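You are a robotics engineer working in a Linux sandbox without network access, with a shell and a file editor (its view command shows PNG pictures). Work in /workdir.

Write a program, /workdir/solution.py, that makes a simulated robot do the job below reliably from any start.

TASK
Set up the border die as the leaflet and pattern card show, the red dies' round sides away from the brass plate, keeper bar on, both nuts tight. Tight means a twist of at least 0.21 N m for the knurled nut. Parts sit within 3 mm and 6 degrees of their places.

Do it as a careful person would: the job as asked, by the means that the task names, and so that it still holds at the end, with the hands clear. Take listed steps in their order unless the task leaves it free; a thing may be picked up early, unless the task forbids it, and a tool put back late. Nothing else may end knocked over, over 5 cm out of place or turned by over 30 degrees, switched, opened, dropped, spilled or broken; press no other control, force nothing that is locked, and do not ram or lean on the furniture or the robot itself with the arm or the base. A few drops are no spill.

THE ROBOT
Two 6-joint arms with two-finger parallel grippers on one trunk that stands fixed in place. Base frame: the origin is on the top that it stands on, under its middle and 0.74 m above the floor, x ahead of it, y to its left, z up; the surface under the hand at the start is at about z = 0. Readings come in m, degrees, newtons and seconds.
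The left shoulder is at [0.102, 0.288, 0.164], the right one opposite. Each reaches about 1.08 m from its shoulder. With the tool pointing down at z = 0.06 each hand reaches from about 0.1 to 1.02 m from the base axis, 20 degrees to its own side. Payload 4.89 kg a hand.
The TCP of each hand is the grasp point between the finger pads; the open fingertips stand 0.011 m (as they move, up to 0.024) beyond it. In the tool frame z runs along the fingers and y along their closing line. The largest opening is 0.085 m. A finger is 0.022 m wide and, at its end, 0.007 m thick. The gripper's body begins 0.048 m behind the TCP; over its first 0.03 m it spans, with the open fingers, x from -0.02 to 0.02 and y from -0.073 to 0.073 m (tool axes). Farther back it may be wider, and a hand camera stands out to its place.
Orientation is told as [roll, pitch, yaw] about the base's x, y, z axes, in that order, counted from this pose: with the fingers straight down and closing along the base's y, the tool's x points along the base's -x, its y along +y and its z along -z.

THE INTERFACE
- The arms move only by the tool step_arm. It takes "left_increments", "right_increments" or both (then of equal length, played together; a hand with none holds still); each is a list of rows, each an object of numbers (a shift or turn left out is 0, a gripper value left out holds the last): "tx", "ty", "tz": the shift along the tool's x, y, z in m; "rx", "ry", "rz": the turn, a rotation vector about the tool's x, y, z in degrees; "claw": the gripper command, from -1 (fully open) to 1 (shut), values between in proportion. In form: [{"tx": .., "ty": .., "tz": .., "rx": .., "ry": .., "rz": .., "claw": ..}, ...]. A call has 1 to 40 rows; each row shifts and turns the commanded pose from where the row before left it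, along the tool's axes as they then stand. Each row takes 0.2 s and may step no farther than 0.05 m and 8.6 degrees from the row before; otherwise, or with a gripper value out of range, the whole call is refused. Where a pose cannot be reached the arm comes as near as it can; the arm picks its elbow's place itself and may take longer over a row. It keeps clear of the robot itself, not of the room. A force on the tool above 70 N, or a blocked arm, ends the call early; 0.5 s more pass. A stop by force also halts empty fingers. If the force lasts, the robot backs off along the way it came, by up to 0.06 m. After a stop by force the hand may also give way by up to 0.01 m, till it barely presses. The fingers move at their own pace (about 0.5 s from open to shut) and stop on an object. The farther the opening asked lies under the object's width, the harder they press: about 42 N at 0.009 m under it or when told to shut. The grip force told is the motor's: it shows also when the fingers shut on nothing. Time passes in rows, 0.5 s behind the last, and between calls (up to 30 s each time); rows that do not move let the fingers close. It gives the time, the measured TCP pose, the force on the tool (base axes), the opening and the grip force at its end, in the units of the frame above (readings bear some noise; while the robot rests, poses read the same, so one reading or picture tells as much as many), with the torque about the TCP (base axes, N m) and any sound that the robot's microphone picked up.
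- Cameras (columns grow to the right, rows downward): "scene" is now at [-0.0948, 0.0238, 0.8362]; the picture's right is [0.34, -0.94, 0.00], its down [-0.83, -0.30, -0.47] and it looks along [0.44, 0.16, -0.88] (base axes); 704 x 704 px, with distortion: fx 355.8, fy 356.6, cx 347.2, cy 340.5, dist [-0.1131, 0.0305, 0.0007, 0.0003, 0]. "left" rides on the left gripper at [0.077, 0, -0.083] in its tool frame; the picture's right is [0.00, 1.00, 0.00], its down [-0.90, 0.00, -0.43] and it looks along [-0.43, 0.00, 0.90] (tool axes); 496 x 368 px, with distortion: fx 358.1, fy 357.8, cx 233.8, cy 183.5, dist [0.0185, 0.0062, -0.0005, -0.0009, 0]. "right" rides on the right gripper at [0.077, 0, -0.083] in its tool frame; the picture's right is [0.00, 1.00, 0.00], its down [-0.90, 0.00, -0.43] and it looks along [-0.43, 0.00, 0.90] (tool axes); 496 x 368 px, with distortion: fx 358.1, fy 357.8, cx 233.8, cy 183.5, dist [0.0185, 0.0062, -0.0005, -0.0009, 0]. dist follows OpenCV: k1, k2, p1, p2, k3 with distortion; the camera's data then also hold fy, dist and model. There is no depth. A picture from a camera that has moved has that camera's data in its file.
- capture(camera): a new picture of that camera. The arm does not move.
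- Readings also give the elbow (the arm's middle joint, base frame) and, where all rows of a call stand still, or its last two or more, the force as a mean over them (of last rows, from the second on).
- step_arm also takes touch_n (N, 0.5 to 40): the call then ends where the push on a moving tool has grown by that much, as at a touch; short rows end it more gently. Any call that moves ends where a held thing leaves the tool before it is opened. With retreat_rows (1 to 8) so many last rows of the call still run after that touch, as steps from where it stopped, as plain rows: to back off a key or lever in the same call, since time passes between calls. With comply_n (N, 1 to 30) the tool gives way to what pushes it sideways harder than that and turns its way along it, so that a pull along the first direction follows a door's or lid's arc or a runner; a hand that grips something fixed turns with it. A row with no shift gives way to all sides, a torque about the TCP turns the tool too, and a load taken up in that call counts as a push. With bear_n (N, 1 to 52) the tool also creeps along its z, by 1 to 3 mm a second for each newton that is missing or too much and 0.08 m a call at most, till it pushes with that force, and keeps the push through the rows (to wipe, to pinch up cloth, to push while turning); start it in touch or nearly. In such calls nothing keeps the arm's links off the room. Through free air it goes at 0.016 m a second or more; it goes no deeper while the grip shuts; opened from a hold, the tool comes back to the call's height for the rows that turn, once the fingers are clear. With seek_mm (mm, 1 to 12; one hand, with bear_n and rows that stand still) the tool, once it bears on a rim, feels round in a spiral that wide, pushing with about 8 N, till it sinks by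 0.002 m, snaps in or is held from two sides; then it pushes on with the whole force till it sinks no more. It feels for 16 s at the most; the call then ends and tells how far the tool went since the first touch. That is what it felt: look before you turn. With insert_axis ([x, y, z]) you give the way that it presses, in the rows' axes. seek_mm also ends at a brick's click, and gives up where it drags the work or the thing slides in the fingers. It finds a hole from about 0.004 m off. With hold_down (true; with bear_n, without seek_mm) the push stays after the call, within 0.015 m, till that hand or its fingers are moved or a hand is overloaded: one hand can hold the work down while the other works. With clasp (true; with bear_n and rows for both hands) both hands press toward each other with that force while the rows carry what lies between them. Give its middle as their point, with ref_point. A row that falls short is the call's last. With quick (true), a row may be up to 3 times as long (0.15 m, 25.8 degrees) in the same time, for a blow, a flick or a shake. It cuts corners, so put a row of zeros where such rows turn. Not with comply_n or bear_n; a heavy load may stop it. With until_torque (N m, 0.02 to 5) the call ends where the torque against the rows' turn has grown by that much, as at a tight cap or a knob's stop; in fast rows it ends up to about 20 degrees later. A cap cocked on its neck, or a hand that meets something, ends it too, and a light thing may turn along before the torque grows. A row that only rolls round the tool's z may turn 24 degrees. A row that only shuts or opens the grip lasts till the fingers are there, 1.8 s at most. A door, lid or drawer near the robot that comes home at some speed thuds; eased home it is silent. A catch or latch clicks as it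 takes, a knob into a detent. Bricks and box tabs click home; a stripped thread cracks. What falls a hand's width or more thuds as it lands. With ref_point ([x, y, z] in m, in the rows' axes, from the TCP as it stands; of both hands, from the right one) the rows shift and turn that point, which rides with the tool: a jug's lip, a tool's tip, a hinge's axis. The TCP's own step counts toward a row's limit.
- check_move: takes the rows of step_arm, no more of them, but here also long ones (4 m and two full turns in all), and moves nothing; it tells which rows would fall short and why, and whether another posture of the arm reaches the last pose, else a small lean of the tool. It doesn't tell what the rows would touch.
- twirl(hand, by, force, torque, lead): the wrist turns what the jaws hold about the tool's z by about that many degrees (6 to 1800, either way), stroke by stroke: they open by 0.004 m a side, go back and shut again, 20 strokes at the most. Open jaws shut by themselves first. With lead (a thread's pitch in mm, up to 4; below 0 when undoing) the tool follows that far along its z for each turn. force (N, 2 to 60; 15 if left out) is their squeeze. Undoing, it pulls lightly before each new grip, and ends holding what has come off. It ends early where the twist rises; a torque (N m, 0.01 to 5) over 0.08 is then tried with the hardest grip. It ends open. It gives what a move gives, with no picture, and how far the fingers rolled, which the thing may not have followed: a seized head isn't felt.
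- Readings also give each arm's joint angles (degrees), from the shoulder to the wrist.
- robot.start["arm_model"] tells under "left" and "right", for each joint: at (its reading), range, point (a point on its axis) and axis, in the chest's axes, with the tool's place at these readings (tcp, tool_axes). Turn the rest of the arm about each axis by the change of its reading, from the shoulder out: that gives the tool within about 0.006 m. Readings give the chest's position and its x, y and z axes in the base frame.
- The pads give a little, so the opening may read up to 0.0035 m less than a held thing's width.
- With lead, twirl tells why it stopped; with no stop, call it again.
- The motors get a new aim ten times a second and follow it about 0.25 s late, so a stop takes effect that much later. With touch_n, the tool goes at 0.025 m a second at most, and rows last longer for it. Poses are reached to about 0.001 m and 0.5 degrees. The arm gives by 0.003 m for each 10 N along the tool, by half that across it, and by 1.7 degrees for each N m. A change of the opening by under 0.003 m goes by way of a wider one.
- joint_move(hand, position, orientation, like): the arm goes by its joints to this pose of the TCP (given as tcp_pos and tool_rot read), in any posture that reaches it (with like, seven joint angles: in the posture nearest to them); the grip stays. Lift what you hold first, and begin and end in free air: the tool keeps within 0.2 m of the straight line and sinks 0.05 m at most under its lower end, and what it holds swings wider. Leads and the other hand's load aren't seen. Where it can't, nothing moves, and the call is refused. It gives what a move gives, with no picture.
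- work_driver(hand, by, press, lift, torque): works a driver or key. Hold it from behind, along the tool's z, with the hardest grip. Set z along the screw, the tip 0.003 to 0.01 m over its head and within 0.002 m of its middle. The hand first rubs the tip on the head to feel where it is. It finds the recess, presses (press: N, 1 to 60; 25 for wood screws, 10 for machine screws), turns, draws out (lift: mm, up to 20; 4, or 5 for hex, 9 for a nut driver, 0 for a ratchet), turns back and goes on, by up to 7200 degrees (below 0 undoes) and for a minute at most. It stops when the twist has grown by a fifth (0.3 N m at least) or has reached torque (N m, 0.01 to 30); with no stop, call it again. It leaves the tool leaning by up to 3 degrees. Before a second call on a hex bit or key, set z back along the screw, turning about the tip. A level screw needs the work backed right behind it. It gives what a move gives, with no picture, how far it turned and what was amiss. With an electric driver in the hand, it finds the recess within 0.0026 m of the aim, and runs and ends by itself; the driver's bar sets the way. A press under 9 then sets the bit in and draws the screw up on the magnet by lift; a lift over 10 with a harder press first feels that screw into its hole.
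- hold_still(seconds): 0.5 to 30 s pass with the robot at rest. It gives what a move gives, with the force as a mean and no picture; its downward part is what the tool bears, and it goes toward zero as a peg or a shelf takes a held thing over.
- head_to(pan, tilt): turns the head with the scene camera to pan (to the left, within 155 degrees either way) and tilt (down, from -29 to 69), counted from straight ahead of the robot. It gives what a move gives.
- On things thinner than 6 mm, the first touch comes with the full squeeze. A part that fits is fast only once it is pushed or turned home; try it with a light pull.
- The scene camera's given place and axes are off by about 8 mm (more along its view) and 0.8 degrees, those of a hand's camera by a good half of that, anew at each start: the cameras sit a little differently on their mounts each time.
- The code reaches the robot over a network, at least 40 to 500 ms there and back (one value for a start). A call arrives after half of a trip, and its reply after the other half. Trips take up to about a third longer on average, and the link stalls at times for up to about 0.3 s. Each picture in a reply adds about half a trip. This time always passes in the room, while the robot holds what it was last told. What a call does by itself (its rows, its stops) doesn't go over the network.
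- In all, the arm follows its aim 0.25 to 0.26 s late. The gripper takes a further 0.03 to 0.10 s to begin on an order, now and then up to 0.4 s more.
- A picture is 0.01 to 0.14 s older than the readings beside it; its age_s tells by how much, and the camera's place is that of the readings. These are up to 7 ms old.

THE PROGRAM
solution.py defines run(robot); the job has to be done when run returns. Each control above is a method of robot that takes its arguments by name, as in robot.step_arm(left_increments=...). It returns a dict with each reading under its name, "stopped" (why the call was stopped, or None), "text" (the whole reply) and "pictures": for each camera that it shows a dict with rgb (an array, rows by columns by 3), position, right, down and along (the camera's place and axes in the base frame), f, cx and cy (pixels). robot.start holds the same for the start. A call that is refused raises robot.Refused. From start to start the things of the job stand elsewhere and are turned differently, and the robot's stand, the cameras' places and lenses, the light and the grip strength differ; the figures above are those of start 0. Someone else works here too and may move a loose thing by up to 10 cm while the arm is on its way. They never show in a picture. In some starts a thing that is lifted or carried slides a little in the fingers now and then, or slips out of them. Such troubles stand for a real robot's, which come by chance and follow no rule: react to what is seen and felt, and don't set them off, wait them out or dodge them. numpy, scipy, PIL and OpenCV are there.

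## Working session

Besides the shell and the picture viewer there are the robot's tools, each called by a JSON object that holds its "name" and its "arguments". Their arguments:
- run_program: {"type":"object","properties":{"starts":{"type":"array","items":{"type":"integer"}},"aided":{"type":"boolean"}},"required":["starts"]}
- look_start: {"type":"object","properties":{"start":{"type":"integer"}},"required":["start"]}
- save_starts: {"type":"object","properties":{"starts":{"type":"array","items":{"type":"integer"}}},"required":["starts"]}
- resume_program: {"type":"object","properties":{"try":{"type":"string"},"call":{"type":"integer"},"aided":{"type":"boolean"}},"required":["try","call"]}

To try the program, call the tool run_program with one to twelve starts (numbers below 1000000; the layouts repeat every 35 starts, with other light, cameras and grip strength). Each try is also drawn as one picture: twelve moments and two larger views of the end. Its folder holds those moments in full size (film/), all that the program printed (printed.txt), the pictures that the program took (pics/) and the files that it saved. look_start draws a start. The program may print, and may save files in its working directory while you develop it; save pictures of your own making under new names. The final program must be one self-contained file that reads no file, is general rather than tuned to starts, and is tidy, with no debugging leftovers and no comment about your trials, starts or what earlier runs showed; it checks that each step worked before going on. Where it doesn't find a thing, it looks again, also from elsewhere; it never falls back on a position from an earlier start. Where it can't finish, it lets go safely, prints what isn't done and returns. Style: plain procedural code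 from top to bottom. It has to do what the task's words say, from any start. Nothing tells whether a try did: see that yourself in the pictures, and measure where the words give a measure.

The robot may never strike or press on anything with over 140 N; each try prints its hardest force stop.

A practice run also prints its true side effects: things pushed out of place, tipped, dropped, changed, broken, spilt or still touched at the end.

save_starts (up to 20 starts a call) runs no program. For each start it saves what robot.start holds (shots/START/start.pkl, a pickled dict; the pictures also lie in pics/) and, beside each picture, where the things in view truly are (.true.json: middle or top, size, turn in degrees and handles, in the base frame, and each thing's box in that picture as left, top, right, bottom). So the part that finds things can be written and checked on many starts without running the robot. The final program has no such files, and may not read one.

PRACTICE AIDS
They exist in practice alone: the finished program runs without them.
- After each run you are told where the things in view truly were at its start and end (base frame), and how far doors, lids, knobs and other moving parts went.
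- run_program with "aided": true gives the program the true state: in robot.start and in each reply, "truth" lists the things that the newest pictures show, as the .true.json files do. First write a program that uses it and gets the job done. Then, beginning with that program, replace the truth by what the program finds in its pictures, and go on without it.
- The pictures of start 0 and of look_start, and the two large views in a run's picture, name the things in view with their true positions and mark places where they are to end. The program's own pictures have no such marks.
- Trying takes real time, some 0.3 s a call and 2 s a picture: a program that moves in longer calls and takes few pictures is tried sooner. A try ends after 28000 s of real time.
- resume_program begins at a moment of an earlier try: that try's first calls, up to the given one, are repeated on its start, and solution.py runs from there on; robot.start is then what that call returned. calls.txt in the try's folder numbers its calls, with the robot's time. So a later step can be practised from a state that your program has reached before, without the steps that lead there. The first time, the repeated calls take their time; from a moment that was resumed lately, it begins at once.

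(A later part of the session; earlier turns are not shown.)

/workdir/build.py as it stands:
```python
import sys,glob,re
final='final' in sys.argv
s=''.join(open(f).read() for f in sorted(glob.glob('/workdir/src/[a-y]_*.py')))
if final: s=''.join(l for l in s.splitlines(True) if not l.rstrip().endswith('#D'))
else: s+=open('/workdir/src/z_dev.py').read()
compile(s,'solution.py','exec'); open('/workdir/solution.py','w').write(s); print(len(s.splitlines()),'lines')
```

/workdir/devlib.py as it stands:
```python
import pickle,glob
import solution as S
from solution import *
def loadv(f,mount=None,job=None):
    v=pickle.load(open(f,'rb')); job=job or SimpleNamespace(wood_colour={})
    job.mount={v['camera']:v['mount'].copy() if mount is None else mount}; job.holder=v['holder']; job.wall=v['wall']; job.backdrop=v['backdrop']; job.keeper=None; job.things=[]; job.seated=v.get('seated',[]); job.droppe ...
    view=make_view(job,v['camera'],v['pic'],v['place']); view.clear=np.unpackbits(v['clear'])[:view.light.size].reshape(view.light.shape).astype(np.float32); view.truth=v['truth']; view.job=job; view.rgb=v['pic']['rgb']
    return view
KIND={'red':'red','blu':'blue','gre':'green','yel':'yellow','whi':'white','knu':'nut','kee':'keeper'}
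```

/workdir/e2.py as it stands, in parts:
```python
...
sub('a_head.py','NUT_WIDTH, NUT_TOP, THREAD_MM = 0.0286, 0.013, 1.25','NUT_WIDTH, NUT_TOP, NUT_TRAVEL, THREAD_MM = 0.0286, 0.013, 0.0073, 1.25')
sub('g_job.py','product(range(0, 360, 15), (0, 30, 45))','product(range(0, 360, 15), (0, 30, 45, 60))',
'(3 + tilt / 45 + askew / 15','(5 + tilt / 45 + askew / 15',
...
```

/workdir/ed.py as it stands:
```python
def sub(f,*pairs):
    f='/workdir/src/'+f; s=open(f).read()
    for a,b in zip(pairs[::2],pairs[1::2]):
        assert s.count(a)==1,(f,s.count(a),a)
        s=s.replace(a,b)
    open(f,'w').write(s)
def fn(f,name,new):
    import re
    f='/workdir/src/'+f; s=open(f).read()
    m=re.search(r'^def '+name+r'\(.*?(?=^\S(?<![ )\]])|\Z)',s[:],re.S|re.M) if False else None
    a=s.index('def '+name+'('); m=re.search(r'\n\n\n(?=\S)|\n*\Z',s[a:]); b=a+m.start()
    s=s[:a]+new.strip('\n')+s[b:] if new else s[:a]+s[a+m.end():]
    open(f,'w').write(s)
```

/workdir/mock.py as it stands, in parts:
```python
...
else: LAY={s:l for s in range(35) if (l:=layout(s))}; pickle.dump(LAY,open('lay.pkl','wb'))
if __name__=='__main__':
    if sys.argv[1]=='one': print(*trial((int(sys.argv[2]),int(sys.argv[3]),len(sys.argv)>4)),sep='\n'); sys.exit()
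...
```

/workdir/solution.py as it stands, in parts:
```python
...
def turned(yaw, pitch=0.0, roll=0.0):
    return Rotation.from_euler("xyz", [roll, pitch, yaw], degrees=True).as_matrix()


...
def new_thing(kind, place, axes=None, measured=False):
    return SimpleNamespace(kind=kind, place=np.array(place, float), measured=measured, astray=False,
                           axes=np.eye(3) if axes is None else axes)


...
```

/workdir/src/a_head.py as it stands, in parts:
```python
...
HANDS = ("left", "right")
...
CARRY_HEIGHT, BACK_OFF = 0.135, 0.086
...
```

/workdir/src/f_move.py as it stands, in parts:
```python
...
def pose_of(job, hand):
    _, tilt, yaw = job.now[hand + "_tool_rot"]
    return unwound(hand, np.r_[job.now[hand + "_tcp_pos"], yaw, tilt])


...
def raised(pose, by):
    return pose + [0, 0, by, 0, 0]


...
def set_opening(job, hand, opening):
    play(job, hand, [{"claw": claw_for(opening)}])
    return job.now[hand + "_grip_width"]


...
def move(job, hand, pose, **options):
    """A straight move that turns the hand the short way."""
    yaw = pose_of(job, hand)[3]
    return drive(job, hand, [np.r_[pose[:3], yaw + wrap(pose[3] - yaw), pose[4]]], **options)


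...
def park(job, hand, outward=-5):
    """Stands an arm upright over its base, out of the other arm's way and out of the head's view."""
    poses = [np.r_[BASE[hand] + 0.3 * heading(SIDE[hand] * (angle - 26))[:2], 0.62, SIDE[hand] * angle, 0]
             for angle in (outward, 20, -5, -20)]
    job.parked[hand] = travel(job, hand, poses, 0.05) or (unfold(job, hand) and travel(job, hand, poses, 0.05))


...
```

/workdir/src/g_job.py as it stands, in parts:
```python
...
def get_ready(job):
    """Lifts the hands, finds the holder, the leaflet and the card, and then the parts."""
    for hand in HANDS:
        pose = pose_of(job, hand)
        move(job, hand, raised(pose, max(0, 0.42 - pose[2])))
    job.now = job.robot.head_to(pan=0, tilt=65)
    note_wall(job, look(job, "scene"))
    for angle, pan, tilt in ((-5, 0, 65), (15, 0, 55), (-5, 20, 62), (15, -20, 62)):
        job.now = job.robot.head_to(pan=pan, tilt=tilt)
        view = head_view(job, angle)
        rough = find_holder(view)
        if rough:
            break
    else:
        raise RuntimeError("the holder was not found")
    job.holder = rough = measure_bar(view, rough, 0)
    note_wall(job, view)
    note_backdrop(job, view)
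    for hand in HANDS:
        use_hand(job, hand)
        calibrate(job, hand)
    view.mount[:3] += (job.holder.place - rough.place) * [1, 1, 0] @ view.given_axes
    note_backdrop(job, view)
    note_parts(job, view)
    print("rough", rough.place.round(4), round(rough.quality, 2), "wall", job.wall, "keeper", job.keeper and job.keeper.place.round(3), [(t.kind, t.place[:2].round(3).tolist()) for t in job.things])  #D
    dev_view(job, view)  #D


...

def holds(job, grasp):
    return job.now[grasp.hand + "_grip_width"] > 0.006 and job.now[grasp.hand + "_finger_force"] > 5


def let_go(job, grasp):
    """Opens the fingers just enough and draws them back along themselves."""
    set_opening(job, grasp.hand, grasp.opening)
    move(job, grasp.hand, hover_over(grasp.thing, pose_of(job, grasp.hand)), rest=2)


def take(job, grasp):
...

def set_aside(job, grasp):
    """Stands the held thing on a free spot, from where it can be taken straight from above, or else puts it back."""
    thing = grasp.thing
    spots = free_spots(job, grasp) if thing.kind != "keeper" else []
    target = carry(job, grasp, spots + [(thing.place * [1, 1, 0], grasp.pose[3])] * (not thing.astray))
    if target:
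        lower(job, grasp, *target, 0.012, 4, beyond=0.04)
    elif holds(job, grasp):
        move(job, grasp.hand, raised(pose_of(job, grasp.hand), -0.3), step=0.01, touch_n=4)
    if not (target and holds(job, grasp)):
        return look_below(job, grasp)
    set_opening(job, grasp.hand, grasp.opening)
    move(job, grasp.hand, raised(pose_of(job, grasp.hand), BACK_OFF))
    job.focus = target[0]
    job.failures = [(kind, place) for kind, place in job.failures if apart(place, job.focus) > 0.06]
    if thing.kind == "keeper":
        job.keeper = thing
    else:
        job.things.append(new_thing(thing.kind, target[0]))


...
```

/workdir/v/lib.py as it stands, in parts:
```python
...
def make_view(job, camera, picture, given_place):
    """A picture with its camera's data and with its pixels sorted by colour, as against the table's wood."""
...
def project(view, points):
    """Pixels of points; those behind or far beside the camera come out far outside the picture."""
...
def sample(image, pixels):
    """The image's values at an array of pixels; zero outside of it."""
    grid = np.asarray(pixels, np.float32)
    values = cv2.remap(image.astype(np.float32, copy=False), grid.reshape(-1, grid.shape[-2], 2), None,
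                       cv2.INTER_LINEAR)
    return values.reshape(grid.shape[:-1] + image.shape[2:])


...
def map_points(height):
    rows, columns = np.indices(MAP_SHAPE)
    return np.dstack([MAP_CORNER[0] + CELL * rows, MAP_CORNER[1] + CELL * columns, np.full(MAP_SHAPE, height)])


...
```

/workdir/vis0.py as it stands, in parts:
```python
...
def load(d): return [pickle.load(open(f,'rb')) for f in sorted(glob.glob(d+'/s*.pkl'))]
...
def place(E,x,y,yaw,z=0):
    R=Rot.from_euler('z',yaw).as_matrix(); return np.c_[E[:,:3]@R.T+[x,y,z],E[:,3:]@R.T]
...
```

```bash
cd /workdir && python - <<'E'
from ed import *
import re
s=open('src/g_job.py').read()
s=s.replace('''def holds(job, grasp):
    return job.now[grasp.hand + "_grip_width"] > 0.006 and job.now[grasp.hand + "_finger_force"] > 5''','''def holds(job, hand):
    return job.now[hand + "_grip_width"] > 0.006 and job.now[hand + "_finger_force"] > 5''').replace('holds(job, grasp)','holds(job, grasp.hand)')
open('src/g_job.py','w').write(s)
sub('g_job.py',
'''def set_aside(job, grasp):''','''def touch_down(job, hand):
    """Lowers what a hand holds straight down, till it touches."""
    move(job, hand, raised(pose_of(job, hand), -0.3), step=0.01, touch_n=4)


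def release(job, hand):
    """Opens the fingers a little and lifts the hand straight up."""
    set_opening(job, hand, job.now[hand + "_grip_width"] + 0.012)
    move(job, hand, raised(pose_of(job, hand), BACK_OFF))


def set_aside(job, grasp):''',
'''        move(job, grasp.hand, raised(pose_of(job, grasp.hand), -0.3), step=0.01, touch_n=4)
''','''        touch_down(job, grasp.hand)
''',
'''    set_opening(job, grasp.hand, grasp.opening)
    move(job, grasp.hand, raised(pose_of(job, grasp.hand), BACK_OFF))
    job.focus = target[0]
''','''    release(job, grasp.hand)
    job.focus = target[0]
''',
'''    for hand in HANDS:
        if not job.parked[hand]:
            park(job, hand)''','''    for hand in HANDS:
        if holds(job, hand):
            touch_down(job, hand)
            release(job, hand)
        if not job.parked[hand]:
            park(job, hand)''',
'''    let_go(job, grasp)
    raise RuntimeError("a nut did not get tight")''','''    let_go(job, grasp)
    raise RuntimeError("a nut did not get tight")''')
E
python build.py; grep -n "nut" runs/020_start34/dev.txt | tail -20 | cut -c1-200; ls runs/020_start34/d*.jpg | tail -20 | tr '\n' ' '; python - <<'E'
import pickle
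L=pickle.load(open('/workdir/lay.pkl','rb'))
for s,(T,hp,wall) in L.items():
    print(s,hp.round(3),round(wall,2),[(t['name'][:7],t['centre'],t['yaw'],t['size']) for t in {t['name']:t for t in T if 'card' in t['name'] or 'leaf' in t['name']}.values()])
E
```

```text
1570 lines
208:   measured nut [0.127  0.1433 0.0001] 0.0 up 1.0 q 0.88
210:  plan nut right [ 0.127  0.143  0.027 30.     0.   ] 0.92 True True
224:  plan nut right [  0.524  -0.28    0.028 120.     45.   ] 3.3 False True
225:   measured nut [ 0.5294 -0.2865  0.    ] 0.0 up 1.0 q 0.85
227:  plan nut right [  0.525  -0.279   0.028 120.     45.   ] 3.25 False True
229:search nut
230:search nut
231:search nut
232:search nut
233:search nut
234:search nut
235:search nut
236:search nut
237:search nut
238:search nut
239:search nut
240:search nut
241:search nut
242:search nut
243:Stopped, as the nut 1 could not be put in. Not done: nut 1, nut 2
runs/020_start34/d257.jpg runs/020_start34/d260.jpg runs/020_start34/d277.jpg runs/020_start34/d287.jpg runs/020_start34/d290.jpg runs/020_start34/d305.jpg runs/020_start34/d379.jpg runs/020_start34/d382.jpg runs/020_start34/d385.jpg runs/020_start34/d407.jpg runs/020_start34/d421.jpg runs/020_start34/d430.jpg runs/020_start34/d443.jpg runs/020_start34/d452.jpg runs/020_start34/d455.jpg runs/020_start34/d458.jpg runs/020_start34/d475.jpg runs/020_start34/d525.jpg runs/020_start34/d528.jpg runs/020_start34/d543.jpg 0 [0.281 0.155 0.   ] -0.58 [('die lea', [0.584, 0.248, 0.133], -80.0, [0.42, 0.193, 0.265]), ('pattern', [0.495, -0.268, 0.05], -97.0, [0.32, 0.083, 0.1])]
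1 [ 0.326 -0.002 -0.   ] -0.72 [('die lea', [0.634, 0.05, 0.133], -88.0, [0.42, 0.193, 0.265]), ('pattern', [0.48, -0.475, 0.05], -100.0, [0.32, 0.083, 0.1])]
2 [ 0.324  0.053 -0.   ] -0.66 [('die lea', [0.601, 0.143, 0.133], -96.0, [0.42, 0.193, 0.265]), ('pattern', [0.633, -0.365, 0.05], -70.0, [0.32, 0.083, 0.1])]
3 [ 0.336 -0.046  0.   ] -0.78 [('die lea', [0.612, -0.067, 0.133], -86.0, [0.42, 0.193, 0.265]), ('pattern', [0.585, -0.484, 0.05], -101.0, [0.32, 0.083, 0.1])]
4 [0.322 0.015 0.   ] -0.7 [('die lea', [0.631, 0.033, 0.133], -88.0, [0.42, 0.193, 0.265]), ('pattern', [0.625, -0.417, 0.05], -72.0, [0.32, 0.083, 0.1])]
5 [ 0.334 -0.085  0.   ] -0.81 [('die lea', [0.599, 0.012, 0.133], -93.0, [0.42, 0.193, 0.265]), ('pattern', [0.611, -0.509, 0.05], -86.0, [0.32, 0.083, 0.1])]
6 [0.323 0.09  0.   ] -0.64 [('die lea', [0.64, 0.099, 0.133], -95.0, [0.42, 0.193, 0.265])]
7 [ 0.331 -0.198  0.   ] -0.86 [('pattern', [0.632, -0.601, 0.05], -65.0, [0.32, 0.083, 0.1]), ('die lea', [0.631, -0.199, 0.133], -79.0, [0.42, 0.193, 0.265])]
8 [ 0.333  0.041 -0.   ] -0.68 [('die lea', [0.639, 0.045, 0.133], -98.0, [0.42, 0.193, 0.265])]
9 [ 0.321 -0.092 -0.   ] -0.79 [('die lea', [0.641, -0.114, 0.133], -95.0, [0.42, 0.193, 0.265]), ('pattern', [0.581, -0.531, 0.05], -108.0, [0.32, 0.083, 0.1])]
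10 [ 0.318 -0.093 -0.   ] -0.8 [('die lea', [0.633, -0.119, 0.133], -101.0, [0.42, 0.193, 0.265]), ('pattern', [0.531, -0.558, 0.05], -75.0, [0.32, 0.083, 0.1])]
11 [ 0.324 -0.045  0.   ] -0.77 [('pattern', [0.602, -0.497, 0.05], -78.0, [0.32, 0.083, 0.1]), ('die lea', [0.638, 0.003, 0.133], -98.0, [0.42, 0.193, 0.265])]
12 [ 0.317  0.01  -0.   ] -0.69 [('die lea', [0.62, 0.044, 0.133], -95.0, [0.42, 0.193, 0.265]), ('pattern', [0.541, -0.402, 0.05], -76.0, [0.32, 0.083, 0.1])]
13 [ 0.325 -0.005  0.   ] -0.74 [('die lea', [0.632, 0.111, 0.133], -99.0, [0.42, 0.193, 0.265]), ('pattern', [0.583, -0.41, 0.05], -72.0, [0.32, 0.083, 0.1])]
14 [ 0.263 -0.044 -0.   ] -0.76 [('die lea', [0.597, 0.011, 0.133], -90.0, [0.42, 0.193, 0.265]), ('pattern', [0.529, -0.465, 0.05], -96.0, [0.32, 0.083, 0.1])]
15 [0.325 0.008 0.   ] -0.72 [('die lea', [0.633, 0.035, 0.133], -86.0, [0.42, 0.193, 0.265]), ('pattern', [0.651, -0.404, 0.05], -76.0, [0.32, 0.083, 0.1])]
16 [0.335 0.107 0.   ] -0.59 [('die lea', [0.619, 0.146, 0.133], -95.0, [0.42, 0.193, 0.265]), ('pattern', [0.651, -0.307, 0.05], -65.0, [0.32, 0.083, 0.1])]
17 [ 0.308  0.002 -0.   ] -0.71 [('die lea', [0.627, 0.091, 0.133], -94.0, [0.42, 0.193, 0.265])]
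18 [ 0.333 -0.058  0.   ] -0.79 [('die lea', [0.607, -0.047, 0.133], -97.0, [0.42, 0.193, 0.265]), ('pattern', [0.587, -0.481, 0.05], -74.0, [0.32, 0.083, 0.1])]
19 [ 0.322  0.002 -0.   ] -0.71 [('die lea', [0.62, 0.011, 0.133], -85.0, [0.42, 0.193, 0.265]), ('pattern', [0.557, -0.399, 0.05], -114.0, [0.32, 0.083, 0.1])]
20 [ 0.314  0.046 -0.   ] -0.68 [('die lea', [0.618, 0.103, 0.133], -98.0, [0.42, 0.193, 0.265]), ('pattern', [0.632, -0.36, 0.05], -82.0, [0.32, 0.083, 0.1])]
21 [ 0.308 -0.195 -0.   ] -0.91 [('die lea', [0.629, -0.153, 0.133], -100.0, [0.42, 0.193, 0.265]), ('pattern', [0.618, -0.61, 0.05], -66.0, [0.32, 0.083, 0.1])]
22 [ 0.336 -0.116  0.   ] -0.85 [('die lea', [0.567, -0.006, 0.133], -84.0, [0.42, 0.193, 0.265]), ('pattern', [0.581, -0.51, 0.05], -115.0, [0.32, 0.083, 0.1])]
23 [ 0.321 -0.036  0.   ] -0.76 [('die lea', [0.647, 0.009, 0.133], -91.0, [0.42, 0.193, 0.265]), ('pattern', [0.633, -0.459, 0.05], -109.0, [0.32, 0.083, 0.1])]
24 [ 0.328  0.102 -0.   ] -0.62 [('die lea', [0.602, 0.182, 0.133], -76.0, [0.42, 0.193, 0.265]), ('pattern', [0.535, -0.333, 0.05], -84.0, [0.32, 0.083, 0.1])]
25 [0.331 0.107 0.   ] -0.62 [('die lea', [0.613, 0.177, 0.133], -85.0, [0.42, 0.193, 0.265])]
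26 [0.321 0.114 0.   ] -0.62 [('die lea', [0.623, 0.044, 0.133], -94.0, [0.42, 0.193, 0.265])]
27 [ 0.223  0.05  -0.   ] -0.66 [('die lea', [0.456, 0.161, 0.133], -81.0, [0.42, 0.193, 0.265]), ('pattern', [0.46, -0.395, 0.05], -104.0, [0.32, 0.083, 0.1])]
28 [ 0.334 -0.006  0.   ] -0.73 [('die lea', [0.622, 0.006, 0.133], -94.0, [0.42, 0.193, 0.265]), ('pattern', [0.63, -0.424, 0.05], -79.0, [0.32, 0.083, 0.1])]
29 [ 0.335 -0.097  0.   ] -0.82 [('die lea', [0.611, -0.016, 0.133], -74.0, [0.42, 0.193, 0.265]), ('pattern', [0.613, -0.5, 0.05], -69.0, [0.32, 0.083, 0.1])]
30 [ 0.322 -0.201 -0.   ] -0.92 [('die lea', [0.628, -0.183, 0.133], -80.0, [0.42, 0.193, 0.265]), ('pattern', [0.587, -0.596, 0.05], -100.0, [0.32, 0.083, 0.1])]
31 [ 0.314 -0.008 -0.   ] -0.73 [('die lea', [0.642, 0.025, 0.133], -87.0, [0.42, 0.193, 0.265]), ('pattern', [0.578, -0.444, 0.05], -85.0, [0.32, 0.083, 0.1])]
32 [0.34 0.09 0.  ] -0.58 [('die lea', [0.611, 0.111, 0.133], -89.0, [0.42, 0.193, 0.265]), ('pattern', [0.563, -0.289, 0.05], -90.0, [0.32, 0.083, 0.1])]
33 [ 0.317 -0.199 -0.   ] -0.91 [('die lea', [0.629, -0.155, 0.133], -87.0, [0.42, 0.193, 0.265]), ('pattern', [0.527, -0.664, 0.05], -84.0, [0.32, 0.083, 0.1])]
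34 [ 0.321 -0.045 -0.   ] -0.76 [('pattern', [0.504, -0.489, 0.05], -85.0, [0.32, 0.083, 0.1]), ('die lea', [0.61, 0.065, 0.133], -96.0, [0.42, 0.193, 0.265])]
```

```bash
cd /workdir && python build.py final && python - <<'E' >> solution.py
from devlib import *
import glob
v=pickle.load(open('runs/024_start13/v289.pkl','rb'))
print('''

def run(robot):
    job = SimpleNamespace(robot=robot, now=robot.start, done=[], seated=[], things=[new_thing("blue", [0.42, 0.26, 0])], keeper=None,
        holder=new_thing("holder", %s, turned(-90)), wall=%s, backdrop=np.array(%s), parked={})
    print(pose_of(job, "left"))
    park(job, "left")
    print(job.parked, pose_of(job, "left"), job.now["text"][-200:])
''' % (v['holder'].place.tolist(), v['wall'], v['backdrop'].round(3).tolist()))
E
tail -8 solution.py | cut -c1-150
```

```text
1432 lines

def run(robot):
    job = SimpleNamespace(robot=robot, now=robot.start, done=[], seated=[], things=[new_thing("blue", [0.42, 0.26, 0])], keeper=None,
        holder=new_thing("holder", [0.32479452739949927, 0.00018818083071463427, 3.816359701773307e-05], turned(-90)), wall=-0.736, backdrop=np.array(
    print(pose_of(job, "left"))
    park(job, "left")
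    print(job.parked, pose_of(job, "left"), job.now["text"][-200:])
```

{"name": "resume_program", "arguments": {"try": "024_start13", "call": 311, "aided": true}}

```text
start 13: the program ran to its end; ended at 449 s after 32 calls; force stops 0; side effects: none; picture: runs/026_start13/film.png
truly, at the start (base frame, m): yellow dot die middle [0.262, -0.357, 0.025], turned -124.0 degrees; red scale die middle [0.452, -0.102, 0.025], turned 127.0 degrees; blue ring die middle [0.072, 0.148, 0.025], turned -172.0 degrees; green star die middle [0.274, 0.246, 0.025], turned 35.0 degrees; blue ring die middle [0.187, -0.25, 0.025], turned -16.0 degrees; red scale die middle [0.426, -0.325, 0.025], turned 83.0 degrees; yellow dot die middle [0.413, 0.431, 0.025], turned 34.0 degrees; red scale die middle [0.133, -0.072, 0.025], turned -29.0 degrees; keeper bar middle [0.254, 0.005, 0.005], turned -91.0 degrees; knurled nut middle [0.266, 0.464, 0.007], turned 94.0 degrees; knurled nut middle [0.4, 0.087, 0.007], turned -166.0 degrees; die leaflet middle [0.632, 0.111, 0.133], turned -99.0 degrees; pattern card middle [0.583, -0.41, 0.05], turned -72.0 degrees; white line die middle [0.255, 0.32, 0.025], turned 7.0 degrees; white line die middle [0.32, -0.32, 0.025], turned -96.0 degrees
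truly, at the end (base frame, m): yellow dot die middle [0.262, -0.357, 0.025], turned -124.0 degrees; red scale die middle [0.452, -0.102, 0.025], turned 127.0 degrees; blue ring die middle [0.072, 0.148, 0.025], turned -172.0 degrees; green star die middle [0.325, 0.0, 0.035], turned 90.0 degrees; blue ring die middle [0.421, 0.26, 0.025], turned 100.0 degrees; red scale die middle [0.426, -0.325, 0.025], turned 83.0 degrees; yellow dot die middle [0.413, 0.431, 0.025], turned 34.0 degrees; red scale die middle [0.133, -0.072, 0.025], turned -29.0 degrees; keeper bar middle [0.254, 0.005, 0.005], turned -91.0 degrees; knurled nut middle [0.266, 0.464, 0.007], turned 94.0 degrees; knurled nut middle [0.4, 0.087, 0.007], turned -166.0 degrees
[ 3.964e-01  2.564e-01  3.900e-02  9.800e+00 -3.990e+01]
{'left': np.True_} [ 0.3182  0.2662  0.6181 -5.4    -0.1   ] .5752]
left joints allow a turn about the tool's z of: [170.0, -170.0]
chest position: [0.0, -0.0002, 0.164]
chest axes: [[1.0, 0.0, 0.0], [0.0, 1.0, 0.0], [0.0, 0.0, 1.0]]
head pan, tilt: [0.0, 65.0]
```

```bash
cd /workdir && python build.py && grep -n "^DROPS" solution.py && (timeout 3000 python mock.py 0,1 > v/mock_a.txt 2>&1; timeout 3000 python mock.py 1 lying > v/mock_b.txt 2>&1) > /dev/null 2>&1 &
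sleep 3; cd /workdir; cat st.py
```

```text
1570 lines
1550:DROPS = {}  #DROPS
# st.py run... : brief digest of dev.txt
import sys,glob,re
for r in sys.argv[1:]:
  for d in sorted(glob.glob('/workdir/runs/%s*'%r)):
    L=open(d+'/dev.txt').read().splitlines(); print('#####',d.split('/')[-1], 'grip',[l.split()[2] for l in L if l.startswith('  took')][:1], 'holderq',[l.split(' q ')[1][:4] for l in L if l.startswith('holder')], 'plans',sum(l.startswith('  plan') for l in L),'took',sum(l.startswith('  took') for l in L),'felt',sum(l.startswith('  felt') for l in L))
    cur=''
    for l in L:
        show=False
        if l.startswith('=='): cur=l; continue
        if re.match(r'\s*(slid|astray|recover|search|Stopped|!!|tighten|Trace|DROP)',l): show=True
        if 'true slide' in l:
            v=list(map(float,re.findall(r'-?\d+\.?\d*',l))); show=max(map(abs,v[:3]))>1.8 or v[3]>2
        if l.startswith('   measured'): show=float(l.split(' q ')[1])<.4 or 'up 1.0' not in l
        if l.startswith('  felt'): show=float(l.split()[1])>(9 if 'nut' in cur else 2)
        if l.startswith('  shows') and 'keeper' not in cur: show=float(l.split()[1])<.35
        if l.startswith('  shows') and 'keeper' in cur: show=float(l.split()[-1])<.45
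        if l.startswith('   arc'):
            v=sorted(map(float,re.findall(r'-?\d+\.\d*',l))); show=v[-1]-v[-2]<.2
        if show:
            if cur: print(cur); 
            print(l[:130]); cur='' if False else cur; cur_shown=True
            if cur: L0=cur; cur=type('S',(str,),{'__bool__':lambda s:False})(cur)
```

{"name": "run_program", "arguments": {"starts": [52,54,55,56,57,58]}}

```text
start 52: the program ran to its end; ended at 1152 s after 683 calls; force stops 0; side effects: none; picture: runs/027_start52/film.png
truly, at the start (base frame, m): red scale die middle [0.36, 0.329, 0.025], turned 93.0 degrees; yellow dot die middle [0.26, -0.229, 0.025], turned 63.0 degrees; red scale die middle [0.145, -0.294, 0.025], turned -112.0 degrees; blue ring die middle [0.3, 0.293, 0.025], turned 57.0 degrees; blue ring die middle [0.395, -0.04, 0.025], turned 111.0 degrees; red scale die middle [0.465, 0.022, 0.025], turned -63.0 degrees; yellow dot die middle [0.396, 0.07, 0.025], turned -80.0 degrees; red scale die middle [0.399, -0.15, 0.025], turned 62.0 degrees; keeper bar middle [0.161, 0.047, 0.005], turned 64.0 degrees; knurled nut middle [0.386, 0.452, 0.007], turned 61.0 degrees; knurled nut middle [0.449, -0.262, 0.007], turned 17.0 degrees; die leaflet middle [0.627, 0.091, 0.133], turned -94.0 degrees; white line die middle [0.255, 0.32, 0.025], turned 7.0 degrees
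truly, at the end (base frame, m): red scale die middle [0.325, 0.108, 0.035], turned -90.0 degrees; yellow dot die middle [0.325, -0.081, 0.035], turned 0.0 degrees; red scale die middle [0.325, -0.108, 0.035], turned -90.0 degrees; blue ring die middle [0.325, -0.027, 0.035], turned 0.0 degrees; green star die middle [0.325, 0.0, 0.035], turned 90.0 degrees; blue ring die middle [0.325, 0.027, 0.035], turned 90.0 degrees; red scale die middle [0.325, 0.054, 0.035], turned -90.0 degrees; yellow dot die middle [0.325, 0.081, 0.035], turned -90.0 degrees; red scale die middle [0.325, -0.054, 0.035], turned -90.0 degrees; keeper bar middle [0.325, -0.001, 0.039], turned 90.0 degrees; knurled nut middle [0.325, -0.152, 0.051], turned 48.0 degrees; knurled nut middle [0.325, 0.152, 0.051], turned 3.0 degrees
calls 683 cpu 71 []

start 54: the program ran to its end; ended at 1209 s after 700 calls; force stops 0; side effects: none; picture: runs/027_start54/film.png
truly, at the start (base frame, m): red scale die middle [0.319, 0.461, 0.025], turned 72.0 degrees; yellow dot die middle [0.386, -0.087, 0.025], turned 115.0 degrees; red scale die middle [0.446, 0.086, 0.025], turned 68.0 degrees; blue ring die middle [0.052, 0.093, 0.025], turned -121.0 degrees; green star die middle [0.353, 0.281, 0.025], turned 42.0 degrees; blue ring die middle [0.423, -0.364, 0.025], turned 23.0 degrees; red scale die middle [0.374, -0.3, 0.025], turned -90.0 degrees; yellow dot die middle [0.429, -0.056, 0.025], turned -13.0 degrees; red scale die middle [0.402, -0.409, 0.025], turned 160.0 degrees; keeper bar middle [0.204, 0.101, 0.005], turned 95.0 degrees; knurled nut middle [0.39, 0.027, 0.007], turned -136.0 degrees; knurled nut middle [0.18, -0.22, 0.007], turned -103.0 degrees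; die leaflet middle [0.62, 0.011, 0.133], turned -85.0 degrees; white line die middle [0.255, 0.32, 0.025], turned 7.0 degrees; white line die middle [0.32, -0.32, 0.025], turned -96.0 degrees
truly, at the end (base frame, m): red scale die middle [0.325, -0.108, 0.035], turned -90.0 degrees; yellow dot die middle [0.325, 0.081, 0.035], turned 180.0 degrees; red scale die middle [0.325, 0.054, 0.035], turned -90.0 degrees; blue ring die middle [0.325, 0.027, 0.035], turned -90.0 degrees; green star die middle [0.325, 0.0, 0.035], turned 90.0 degrees; blue ring die middle [0.325, -0.027, 0.035], turned 90.0 degrees; red scale die middle [0.325, -0.054, 0.035], turned -90.0 degrees; yellow dot die middle [0.325, -0.081, 0.035], turned 0.0 degrees; red scale die middle [0.325, 0.108, 0.035], turned -90.0 degrees; keeper bar middle [0.326, 0.0, 0.039], turned 90.0 degrees; knurled nut middle [0.325, 0.152, 0.051], turned -130.0 degrees; knurled nut middle [0.325, -0.152, 0.051], turned -109.0 degrees
calls 700 cpu 49 []

start 55: the program ran to its end; ended at 1721 s after 856 calls; force stops 0; side effects: none; picture: runs/027_start55/film.png
truly, at the start (base frame, m): red scale die middle [0.416, 0.137, 0.025], turned 168.0 degrees; yellow dot die middle [0.446, -0.037, 0.025], turned -56.0 degrees; red scale die middle [0.377, -0.363, 0.025], turned -30.0 degrees; green star die middle [0.318, 0.292, 0.025], turned -42.0 degrees; blue ring die middle [0.426, 0.024, 0.025], turned -124.0 degrees; red scale die middle [0.292, -0.201, 0.025], turned 66.0 degrees; red scale die middle [0.195, -0.247, 0.025], turned 42.0 degrees; keeper bar middle [0.246, 0.084, 0.005], turned -90.0 degrees; knurled nut middle [0.143, 0.079, 0.007], turned -11.0 degrees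; knurled nut middle [0.412, -0.092, 0.007], turned -16.0 degrees; die leaflet middle [0.618, 0.103, 0.133], turned -98.0 degrees; pattern card middle [0.632, -0.36, 0.05], turned -82.0 degrees; white line die middle [0.32, -0.27, 0.025], turned -96.0 degrees
truly, at the end (base frame, m): red scale die middle [0.325, 0.104, 0.035], turned -90.0 degrees; yellow dot die middle [0.325, -0.031, 0.035], turned 0.0 degrees; red scale die middle [0.325, -0.058, 0.035], turned -90.0 degrees; blue ring die middle [0.325, 0.023, 0.035], turned 90.0 degrees; green star die middle [0.325, 0.05, 0.035], turned -90.0 degrees; blue ring die middle [0.325, 0.077, 0.035], turned -180.0 degrees; red scale die middle [0.325, -0.004, 0.035], turned -90.0 degrees; yellow dot die middle [0.325, 0.131, 0.035], turned 180.0 degrees; red scale die middle [0.325, 0.158, 0.035], turned -90.0 degrees; keeper bar middle [0.325, 0.05, 0.039], turned -90.0 degrees; knurled nut middle [0.325, -0.102, 0.051], turned -15.0 degrees; knurled nut middle [0.325, 0.202, 0.051], turned -2.0 degrees
calls 856 cpu 66 []

start 56: the program ran to its end; ended at 1052 s after 670 calls; force stops 0; side effects: none; picture: runs/027_start56/film.png
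truly, at the start (base frame, m): red scale die middle [0.36, 0.041, 0.025], turned 104.0 degrees; yellow dot die middle [0.138, -0.268, 0.025], turned 8.0 degrees; blue ring die middle [0.117, 0.194, 0.025], turned -35.0 degrees; green star die middle [0.471, -0.115, 0.025], turned 6.0 degrees; blue ring die middle [0.167, -0.075, 0.025], turned -177.0 degrees; red scale die middle [0.465, -0.499, 0.025], turned -6.0 degrees; yellow dot die middle [0.388, -0.226, 0.025], turned -59.0 degrees; red scale die middle [0.382, -0.388, 0.025], turned -173.0 degrees; keeper bar middle [0.244, -0.114, 0.005], turned -85.0 degrees; knurled nut middle [0.423, -0.023, 0.007], turned 85.0 degrees; die leaflet middle [0.629, -0.153, 0.133], turned -100.0 degrees; white line die middle [0.32, -0.52, 0.025], turned -96.0 degrees; pattern card middle [0.618, -0.61, 0.05], turned -66.0 degrees; white line die middle [0.255, 0.12, 0.025], turned 7.0 degrees
truly, at the end (base frame, m): red scale die middle [0.325, -0.254, 0.035], turned -90.0 degrees; yellow dot die middle [0.325, -0.281, 0.035], turned 90.0 degrees; red scale die middle [0.325, -0.308, 0.035], turned -90.0 degrees; blue ring die middle [0.325, -0.227, 0.035], turned -90.0 degrees; green star die middle [0.325, -0.2, 0.035], turned 0.0 degrees; blue ring die middle [0.325, -0.173, 0.035], turned 180.0 degrees; red scale die middle [0.325, -0.092, 0.035], turned -90.0 degrees; yellow dot die middle [0.325, -0.119, 0.035], turned 0.0 degrees; red scale die middle [0.325, -0.146, 0.035], turned -90.0 degrees; keeper bar middle [0.326, -0.2, 0.039], turned -90.0 degrees; knurled nut middle [0.325, -0.048, 0.051], turned 66.0 degrees; knurled nut middle [0.325, -0.352, 0.051], turned -94.0 degrees
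calls 670 cpu 64 []

start 57: the program ran to its end; ended at 1193 s after 654 calls; force stops 0; side effects: none; picture: runs/027_start57/film.png
truly, at the start (base frame, m): red scale die middle [0.38, -0.056, 0.025], turned 74.0 degrees; yellow dot die middle [0.312, -0.374, 0.025], turned 174.0 degrees; red scale die middle [0.397, -0.314, 0.025], turned -78.0 degrees; blue ring die middle [0.281, 0.291, 0.025], turned -54.0 degrees; green star die middle [0.255, 0.18, 0.025], turned -22.0 degrees; blue ring die middle [0.441, -0.382, 0.025], turned -77.0 degrees; red scale die middle [0.275, -0.223, 0.025], turned -26.0 degrees; yellow dot die middle [0.121, 0.243, 0.025], turned 88.0 degrees; keeper bar middle [0.159, -0.175, 0.005], turned 115.0 degrees; knurled nut middle [0.385, 0.29, 0.007], turned 17.0 degrees; knurled nut middle [0.224, -0.4, 0.007], turned 43.0 degrees; die leaflet middle [0.567, -0.005, 0.133], turned -84.0 degrees; pattern card middle [0.581, -0.51, 0.05], turned -115.0 degrees; white line die middle [0.32, -0.42, 0.025], turned -96.0 degrees
truly, at the end (base frame, m): red scale die middle [0.325, -0.046, 0.035], turned -90.0 degrees; yellow dot die middle [0.325, -0.019, 0.035], turned -180.0 degrees; red scale die middle [0.325, 0.008, 0.035], turned -90.0 degrees; blue ring die middle [0.325, -0.127, 0.035], turned 0.0 degrees; green star die middle [0.325, -0.1, 0.035], turned 0.0 degrees; blue ring die middle [0.325, -0.073, 0.035], turned 0.0 degrees; red scale die middle [0.325, -0.154, 0.035], turned -90.0 degrees; yellow dot die middle [0.325, -0.181, 0.035], turned -180.0 degrees; red scale die middle [0.325, -0.208, 0.035], turned -89.0 degrees; keeper bar middle [0.324, -0.1, 0.039], turned 90.0 degrees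; knurled nut middle [0.325, -0.252, 0.051], turned 1.0 degrees; knurled nut middle [0.325, 0.052, 0.051], turned -23.0 degrees
calls 654 cpu 58 []

start 58: the program ran to its end; ended at 1061 s after 599 calls; force stops 0; side effects: none; picture: runs/027_start58/film.png
truly, at the start (base frame, m): red scale die middle [0.131, 0.102, 0.025], turned 178.0 degrees; yellow dot die middle [0.409, 0.008, 0.025], turned 43.0 degrees; red scale die middle [0.452, -0.359, 0.025], turned -54.0 degrees; blue ring die middle [0.367, 0.166, 0.025], turned -106.0 degrees; green star die middle [0.333, 0.317, 0.025], turned -155.0 degrees; blue ring die middle [0.311, -0.418, 0.025], turned -61.0 degrees; red scale die middle [0.385, -0.372, 0.025], turned 166.0 degrees; yellow dot die middle [0.309, 0.256, 0.025], turned -180.0 degrees; keeper bar middle [0.162, -0.111, 0.005], turned -59.0 degrees; knurled nut middle [0.498, 0.065, 0.007], turned 35.0 degrees; knurled nut middle [0.422, -0.163, 0.007], turned -119.0 degrees; die leaflet middle [0.647, 0.009, 0.133], turned -91.0 degrees; pattern card middle [0.633, -0.459, 0.05], turned -109.0 degrees; white line die middle [0.32, -0.37, 0.025], turned -96.0 degrees; white line die middle [0.255, 0.27, 0.025], turned 7.0 degrees
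truly, at the end (base frame, m): red scale die middle [0.325, 0.004, 0.035], turned -90.0 degrees; yellow dot die middle [0.325, 0.031, 0.035], turned 90.0 degrees; red scale die middle [0.325, 0.058, 0.035], turned -90.0 degrees; blue ring die middle [0.325, -0.023, 0.035], turned -91.0 degrees; green star die middle [0.325, -0.05, 0.035], turned -90.0 degrees; blue ring die middle [0.325, -0.077, 0.035], turned 0.0 degrees; red scale die middle [0.325, -0.104, 0.035], turned -90.0 degrees; yellow dot die middle [0.325, -0.131, 0.035], turned -90.0 degrees; red scale die middle [0.325, -0.158, 0.035], turned -90.0 degrees; keeper bar middle [0.326, -0.05, 0.039], turned -90.0 degrees; knurled nut middle [0.325, -0.202, 0.051], turned 44.0 degrees; knurled nut middle [0.325, 0.102, 0.051], turned -132.0 degrees
calls 599 cpu 54 []
```

```bash
cd /workdir; python st.py 027 | cut -c1-140; cat v/mock_a.txt v/mock_b.txt | cut -c1-200; grep -l "press of base\|leant" runs/027*/log.txt
```

```text
##### 027_start52 grip ['40.5'] holderq ['0.58', '0.64'] plans 55 took 19 felt 2
== green die for pocket 5 67.8
search green
== red die for pocket 3 287.3
  !! call 245 stopped in row 6 (right hand): the held thing left the tool; the commanded pose is now the measured one
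  recover stopped in row 6 (right hand): the held thing left the tool; the commanded pose is now the measured one 0.0
   measured red [0.4064 0.0583 0.0099] 46.2 up 0.0 q 0.59
   arc [-0.37  0.43  0.42 -0.37]
   measured red [0.4065 0.0582 0.0098] 46.0 up 0.0 q 0.51
  !! call 296 stopped in row 8 (left hand): the held thing left the tool; the commanded pose is now the measured one
  recover stopped in row 8 (left hand): the held thing left the tool; the commanded pose is now the measured one 0.0
== red die for pocket 1 450.0
  !! call 375 stopped in row 10 (left hand): the held thing left the tool; the commanded pose is now the measured one
  recover stopped in row 10 (left hand): the held thing left the tool; the commanded pose is now the measured one 0.0
   measured red [0.3416 0.2778 0.0098] -133.0 up 0.0 q 0.44
   arc [ 0.03  0.04  0.   -0.01]
   measured red [0.3424 0.2775 0.0098] -159.4 up 0.0 q 0.57
== nut 1 660.1
  felt 10.0 ): it sank and bears again, or is held from two sides; the com
  !! call 562 the twist at the wrist rose to the torque asked for
  tighten -0.004 0.354 steps 1 40.7 0.0286 
== nut 2 881.2
  !! call 618 the twist at the wrist rose to the torque asked for
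  tighten 0.0 0.294 steps 14 41.3 0.0278 
##### 027_start54 grip ['24.8'] holderq ['0.68', '0.67'] plans 30 took 12 felt 2
== nut 1 476.4
  !! call 367 the twist at the wrist rose to the torque asked for
  tighten -0.004 0.284 steps 54 24.5 0.0296 
== nut 2 867.9
  !! call 584 the twist at the wrist rose to the torque asked for
  tighten 0.0 0.29 steps 27 24.9 0.0284 
##### 027_start55 grip ['28.8'] holderq ['0.69', '0.72'] plans 48 took 17 felt 4
== blue die for pocket 6 203.2
  !! call 132 stopped in row 7 (left hand): the held thing left the tool; the commanded pose is now the measured one
   measured blue [0.2737 0.2963 0.0098] 160.6 up 0.0 q 0.58
   measured blue [0.2743 0.2961 0.0098] 160.9 up 0.0 q 0.72
   measured blue [0.4613 0.2495 0.0098] 161.2 up 0.0 q 0.57
   measured blue [0.4614 0.2499 0.0098] 161.2 up 0.0 q 0.68
== yellow die for pocket 2 425.4
  !! call 262 stopped in row 7 (left hand): the held thing left the tool; the commanded pose is now the measured one
  recover stopped in row 7 (left hand): the held thing left the tool; the commanded pose is now the measured one 0.0
== yellow die for pocket 8 549.1
search yellow
== nut 1 900.9
  !! call 550 the twist at the wrist rose to the torque asked for
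  tighten -0.002 0.306 steps 49 28.7 0.028 
== nut 2 1363.5
  !! call 754 the twist at the wrist rose to the torque asked for
  tighten -0.002 0.296 steps 21 29.3 0.0281 
##### 027_start56 grip ['30.6'] holderq ['0.66', '0.74'] plans 55 took 15 felt 3
== yellow die for pocket 8 227.5
search yellow
== red die for pocket 9 416.0
search red
== nut 1 562.8
  !! call 523 the twist at the wrist rose to the torque asked for
  tighten -0.0 0.326 steps 6 31.1 0.0279 
== nut 2 792.9
  !! call 606 the twist at the wrist rose to the torque asked for
  tighten -0.016 0.312 steps 14 30.9 0.0276 
##### 027_start57 grip ['30.0'] holderq ['0.7 ', '0.61'] plans 43 took 15 felt 3
== nut 1 620.5
  !! call 484 the twist at the wrist rose to the torque asked for
  tighten 0.01 0.296 steps 14 31.1 0.0284 
== nut 2 913.1
  !! call 588 the twist at the wrist rose to the torque asked for
  tighten -0.018 0.342 steps 13 30.7 0.0281 
##### 027_start58 grip ['34.6'] holderq ['0.58', '0.7 '] plans 35 took 13 felt 3
== nut 1 502.4
  !! call 408 the twist at the wrist rose to the torque asked for
  tighten 0.008 0.3 steps 21 35.1 0.0279 
== nut 2 817.7
  !! call 550 the twist at the wrist rose to the torque asked for
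  tighten 0.004 0.358 steps 6 34.3 0.0279 
70 trials; took 13.6
(34, 0, 'the nut 2 could not be put in [([0.53, -0.287], -103, 1)]')
35 trials; took 17.6
(10, 110, 'the red 9 could not be put in [([0.499, -0.338], -34, 0)]')
(26, 126, 'the red 9 could not be put in [([0.244, -0.153], -35, 0)]')
(34, 134, 'the nut 2 could not be put in [([0.554, -0.288], -20, 1)]')
```

```bash
cd /workdir && cat > heads.py <<'E'
from devlib import *
import os,re
def heads():
    if os.path.exists('v/heads.pkl'): H=pickle.load(open('v/heads.pkl','rb'))
    else: H={}
    for d in sorted(glob.glob('runs/0[1-9][0-9]_start*')):
        if d in H or int(d[5:8])<15: continue
        H[d]=None
        for f in sorted(glob.glob(d+'/v*.pkl'))[:16]:
            v=pickle.load(open(f,'rb'))
            if v['camera']=='scene' and 'backdrop' in v: H[d]=f; break
    pickle.dump(H,open('v/heads.pkl','wb'))
    return [(int(d.split('start')[1])%35,f) for d,f in H.items() if f]
if __name__=='__main__':
    H=heads(); print(len(H),sorted({s for s,f in H}))
    ims=[];seen=set()
    for s,f in H[::-1]:
        if s in seen or len(ims)>=12: continue
        seen.add(s); v=loadv(f)
        im=sample(v.image,project(v,map_points(0)))[::-1,::-1,::-1].astype(np.uint8).copy()
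        cv2.putText(im,str(s),(5,250),0,.6,(0,255,255),2); ims.append(im)
    cv2.imwrite('v/a.jpg',np.vstack([np.hstack(ims[i:i+3]) for i in range(0,12,3)]))
E
python heads.py
```

```text
35 [0, 2, 3, 4, 5, 6, 7, 8, 9, 10, 11, 12, 13, 14, 15, 16, 17, 18, 19, 20, 21, 22, 23, 24, 27, 34]
```

View /workdir/v/a.jpg

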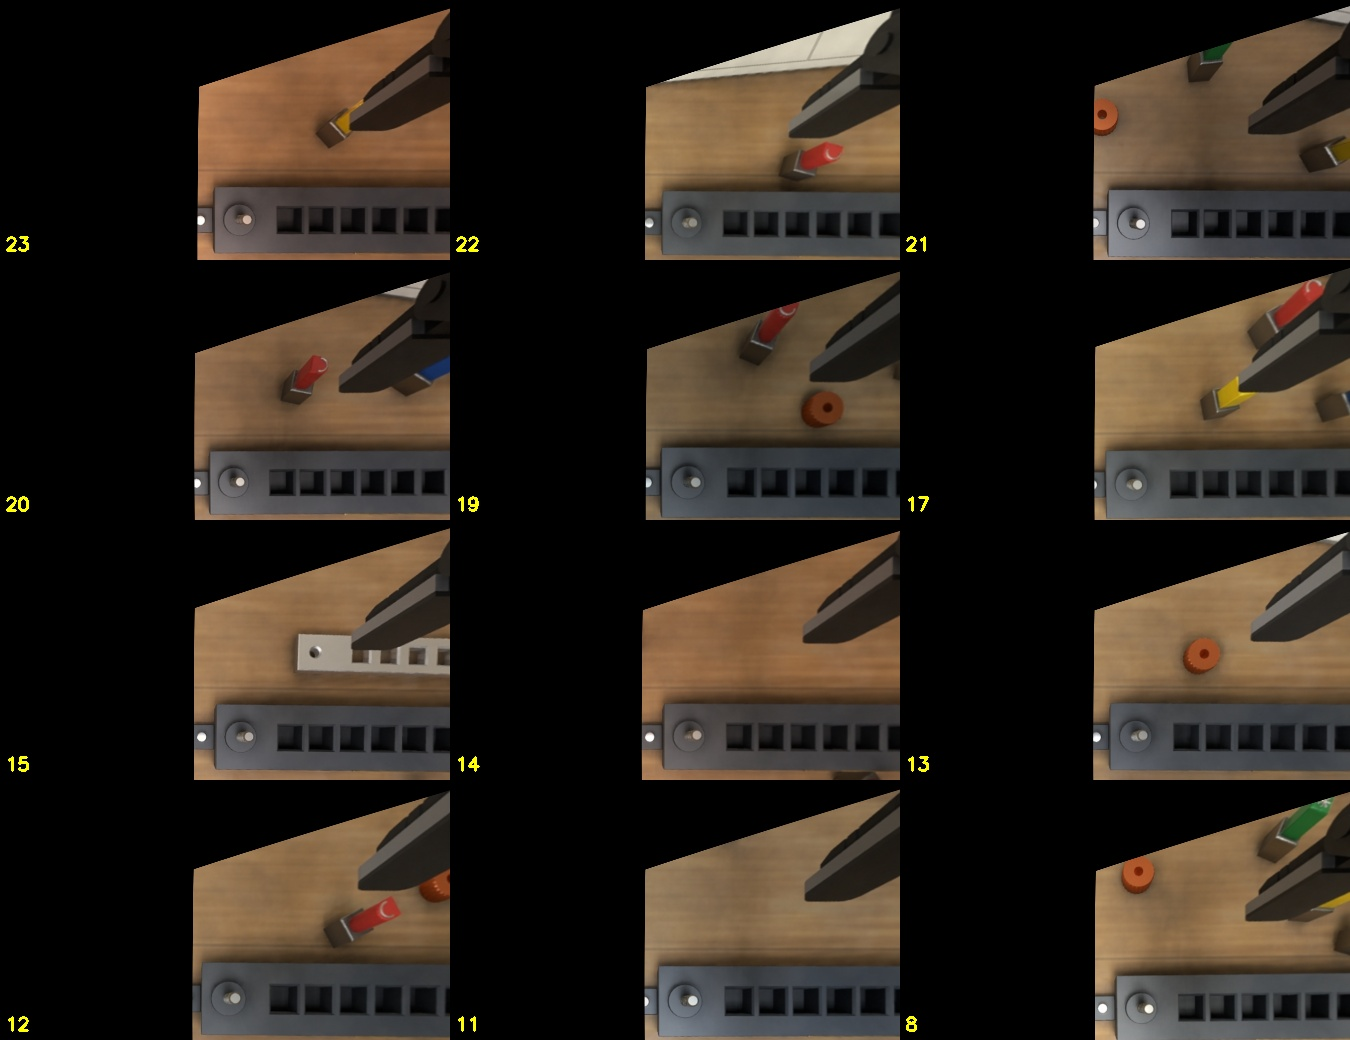

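```bash
cd /workdir && ls runs/027_start52/pics | head -8; cat runs/027_start52/pics/*scene.json | head -c 700; ls runs/024_start12/pics | head
```

```text
000_left.json
000_left.png
000_right.json
000_right.png
000_scene.json
000_scene.png
004_scene.json
004_scene.png
{"position": [-0.0983, 0.0099, 0.8305], "right": [0.158, -0.9874, 0.0], "down": [-0.9077, -0.1453, -0.3936], "along": [0.3887, 0.0622, -0.9193], "f": 305.1, "cx": 347.2, "cy": 340.5, "fy": 305.9, "dist": [-0.1131, 0.0305, 0.0007, 0.0003, 0], "model": "radial", "age_s": 0.015}{"position": [-0.0949, -0.0001, 0.8325], "right": [-0.0014, -1.0, 0.0], "down": [-0.9065, 0.0013, -0.4222], "along": [0.4222, -0.0006, -0.9065], "f": 305.1, "cx": 347.2, "cy": 340.5, "fy": 305.9, "dist": [-0.1131, 0.0305, 0.0007, 0.0003, 0], "model": "radial", "age_s": 0.023}{"position": [-0.0949, -0.0001, 0.8325], "right": [-0.0015, -1.0, 0.0], "down": [-0.9065, 0.0013, -0.4222], "along": [0.4222, -0.0006, -0.9065], "f"000_left.json
000_left.png
000_right.json
000_right.png
000_scene.json
000_scene.png
004_scene.json
004_scene.png
011_scene.json
011_scene.png
```

```bash
cd /workdir && cat > heads.py <<'E'
from devlib import *
import os,re,json
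def heads():
    out=[]
    for d in sorted(glob.glob('runs/0[1-9][0-9]_start*')):
        if int(d[5:8])<15: continue
        P=sorted(glob.glob(d+'/pics/*scene.png'))
        V=[f for f in sorted(glob.glob(d+'/v*.pkl'))[:16] if pickle.load(open(f,'rb'))['camera']=='scene']
        if len(P)>2 and V: out.append((int(d.split('start')[1])%35,P[2],V[0]))
    return out
def loadh(p,f):
    v=pickle.load(open(f,'rb')); pic=json.load(open(p[:-3]+'json')); pic['rgb']=cv2.imread(p)[:,:,::-1]
    job=SimpleNamespace(wood_colour={},mount={'scene':v['mount'].copy()},holder=v['holder'],wall=v['wall'],backdrop=v.get('backdrop'),keeper=None,things=[],seated=[],dropped=set())
    view=make_view(job,'scene',pic,pic['position']); view.job=job
    return view
if __name__=='__main__':
    H=heads(); print(len(H),sorted({s for s,*f in H}))
    ims=[];seen=set()
    for s,p,f in H[::-1]:
        if s in seen or len(ims)>=12: continue
        seen.add(s); v=loadh(p,f)
        im=sample(v.image,project(v,map_points(0)))[::-1,::-1,::-1].astype(np.uint8).copy()
        cv2.putText(im,str(s),(5,250),0,.6,(0,255,255),2); ims.append(im)
    cv2.imwrite('v/a.jpg',np.vstack([np.hstack(ims[i:i+3]) for i in range(0,12,3)]))
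E
python heads.py
```

```text
35 [0, 2, 3, 4, 5, 6, 7, 8, 9, 10, 11, 12, 13, 14, 15, 16, 17, 18, 19, 20, 21, 22, 23, 24, 27, 34]
```

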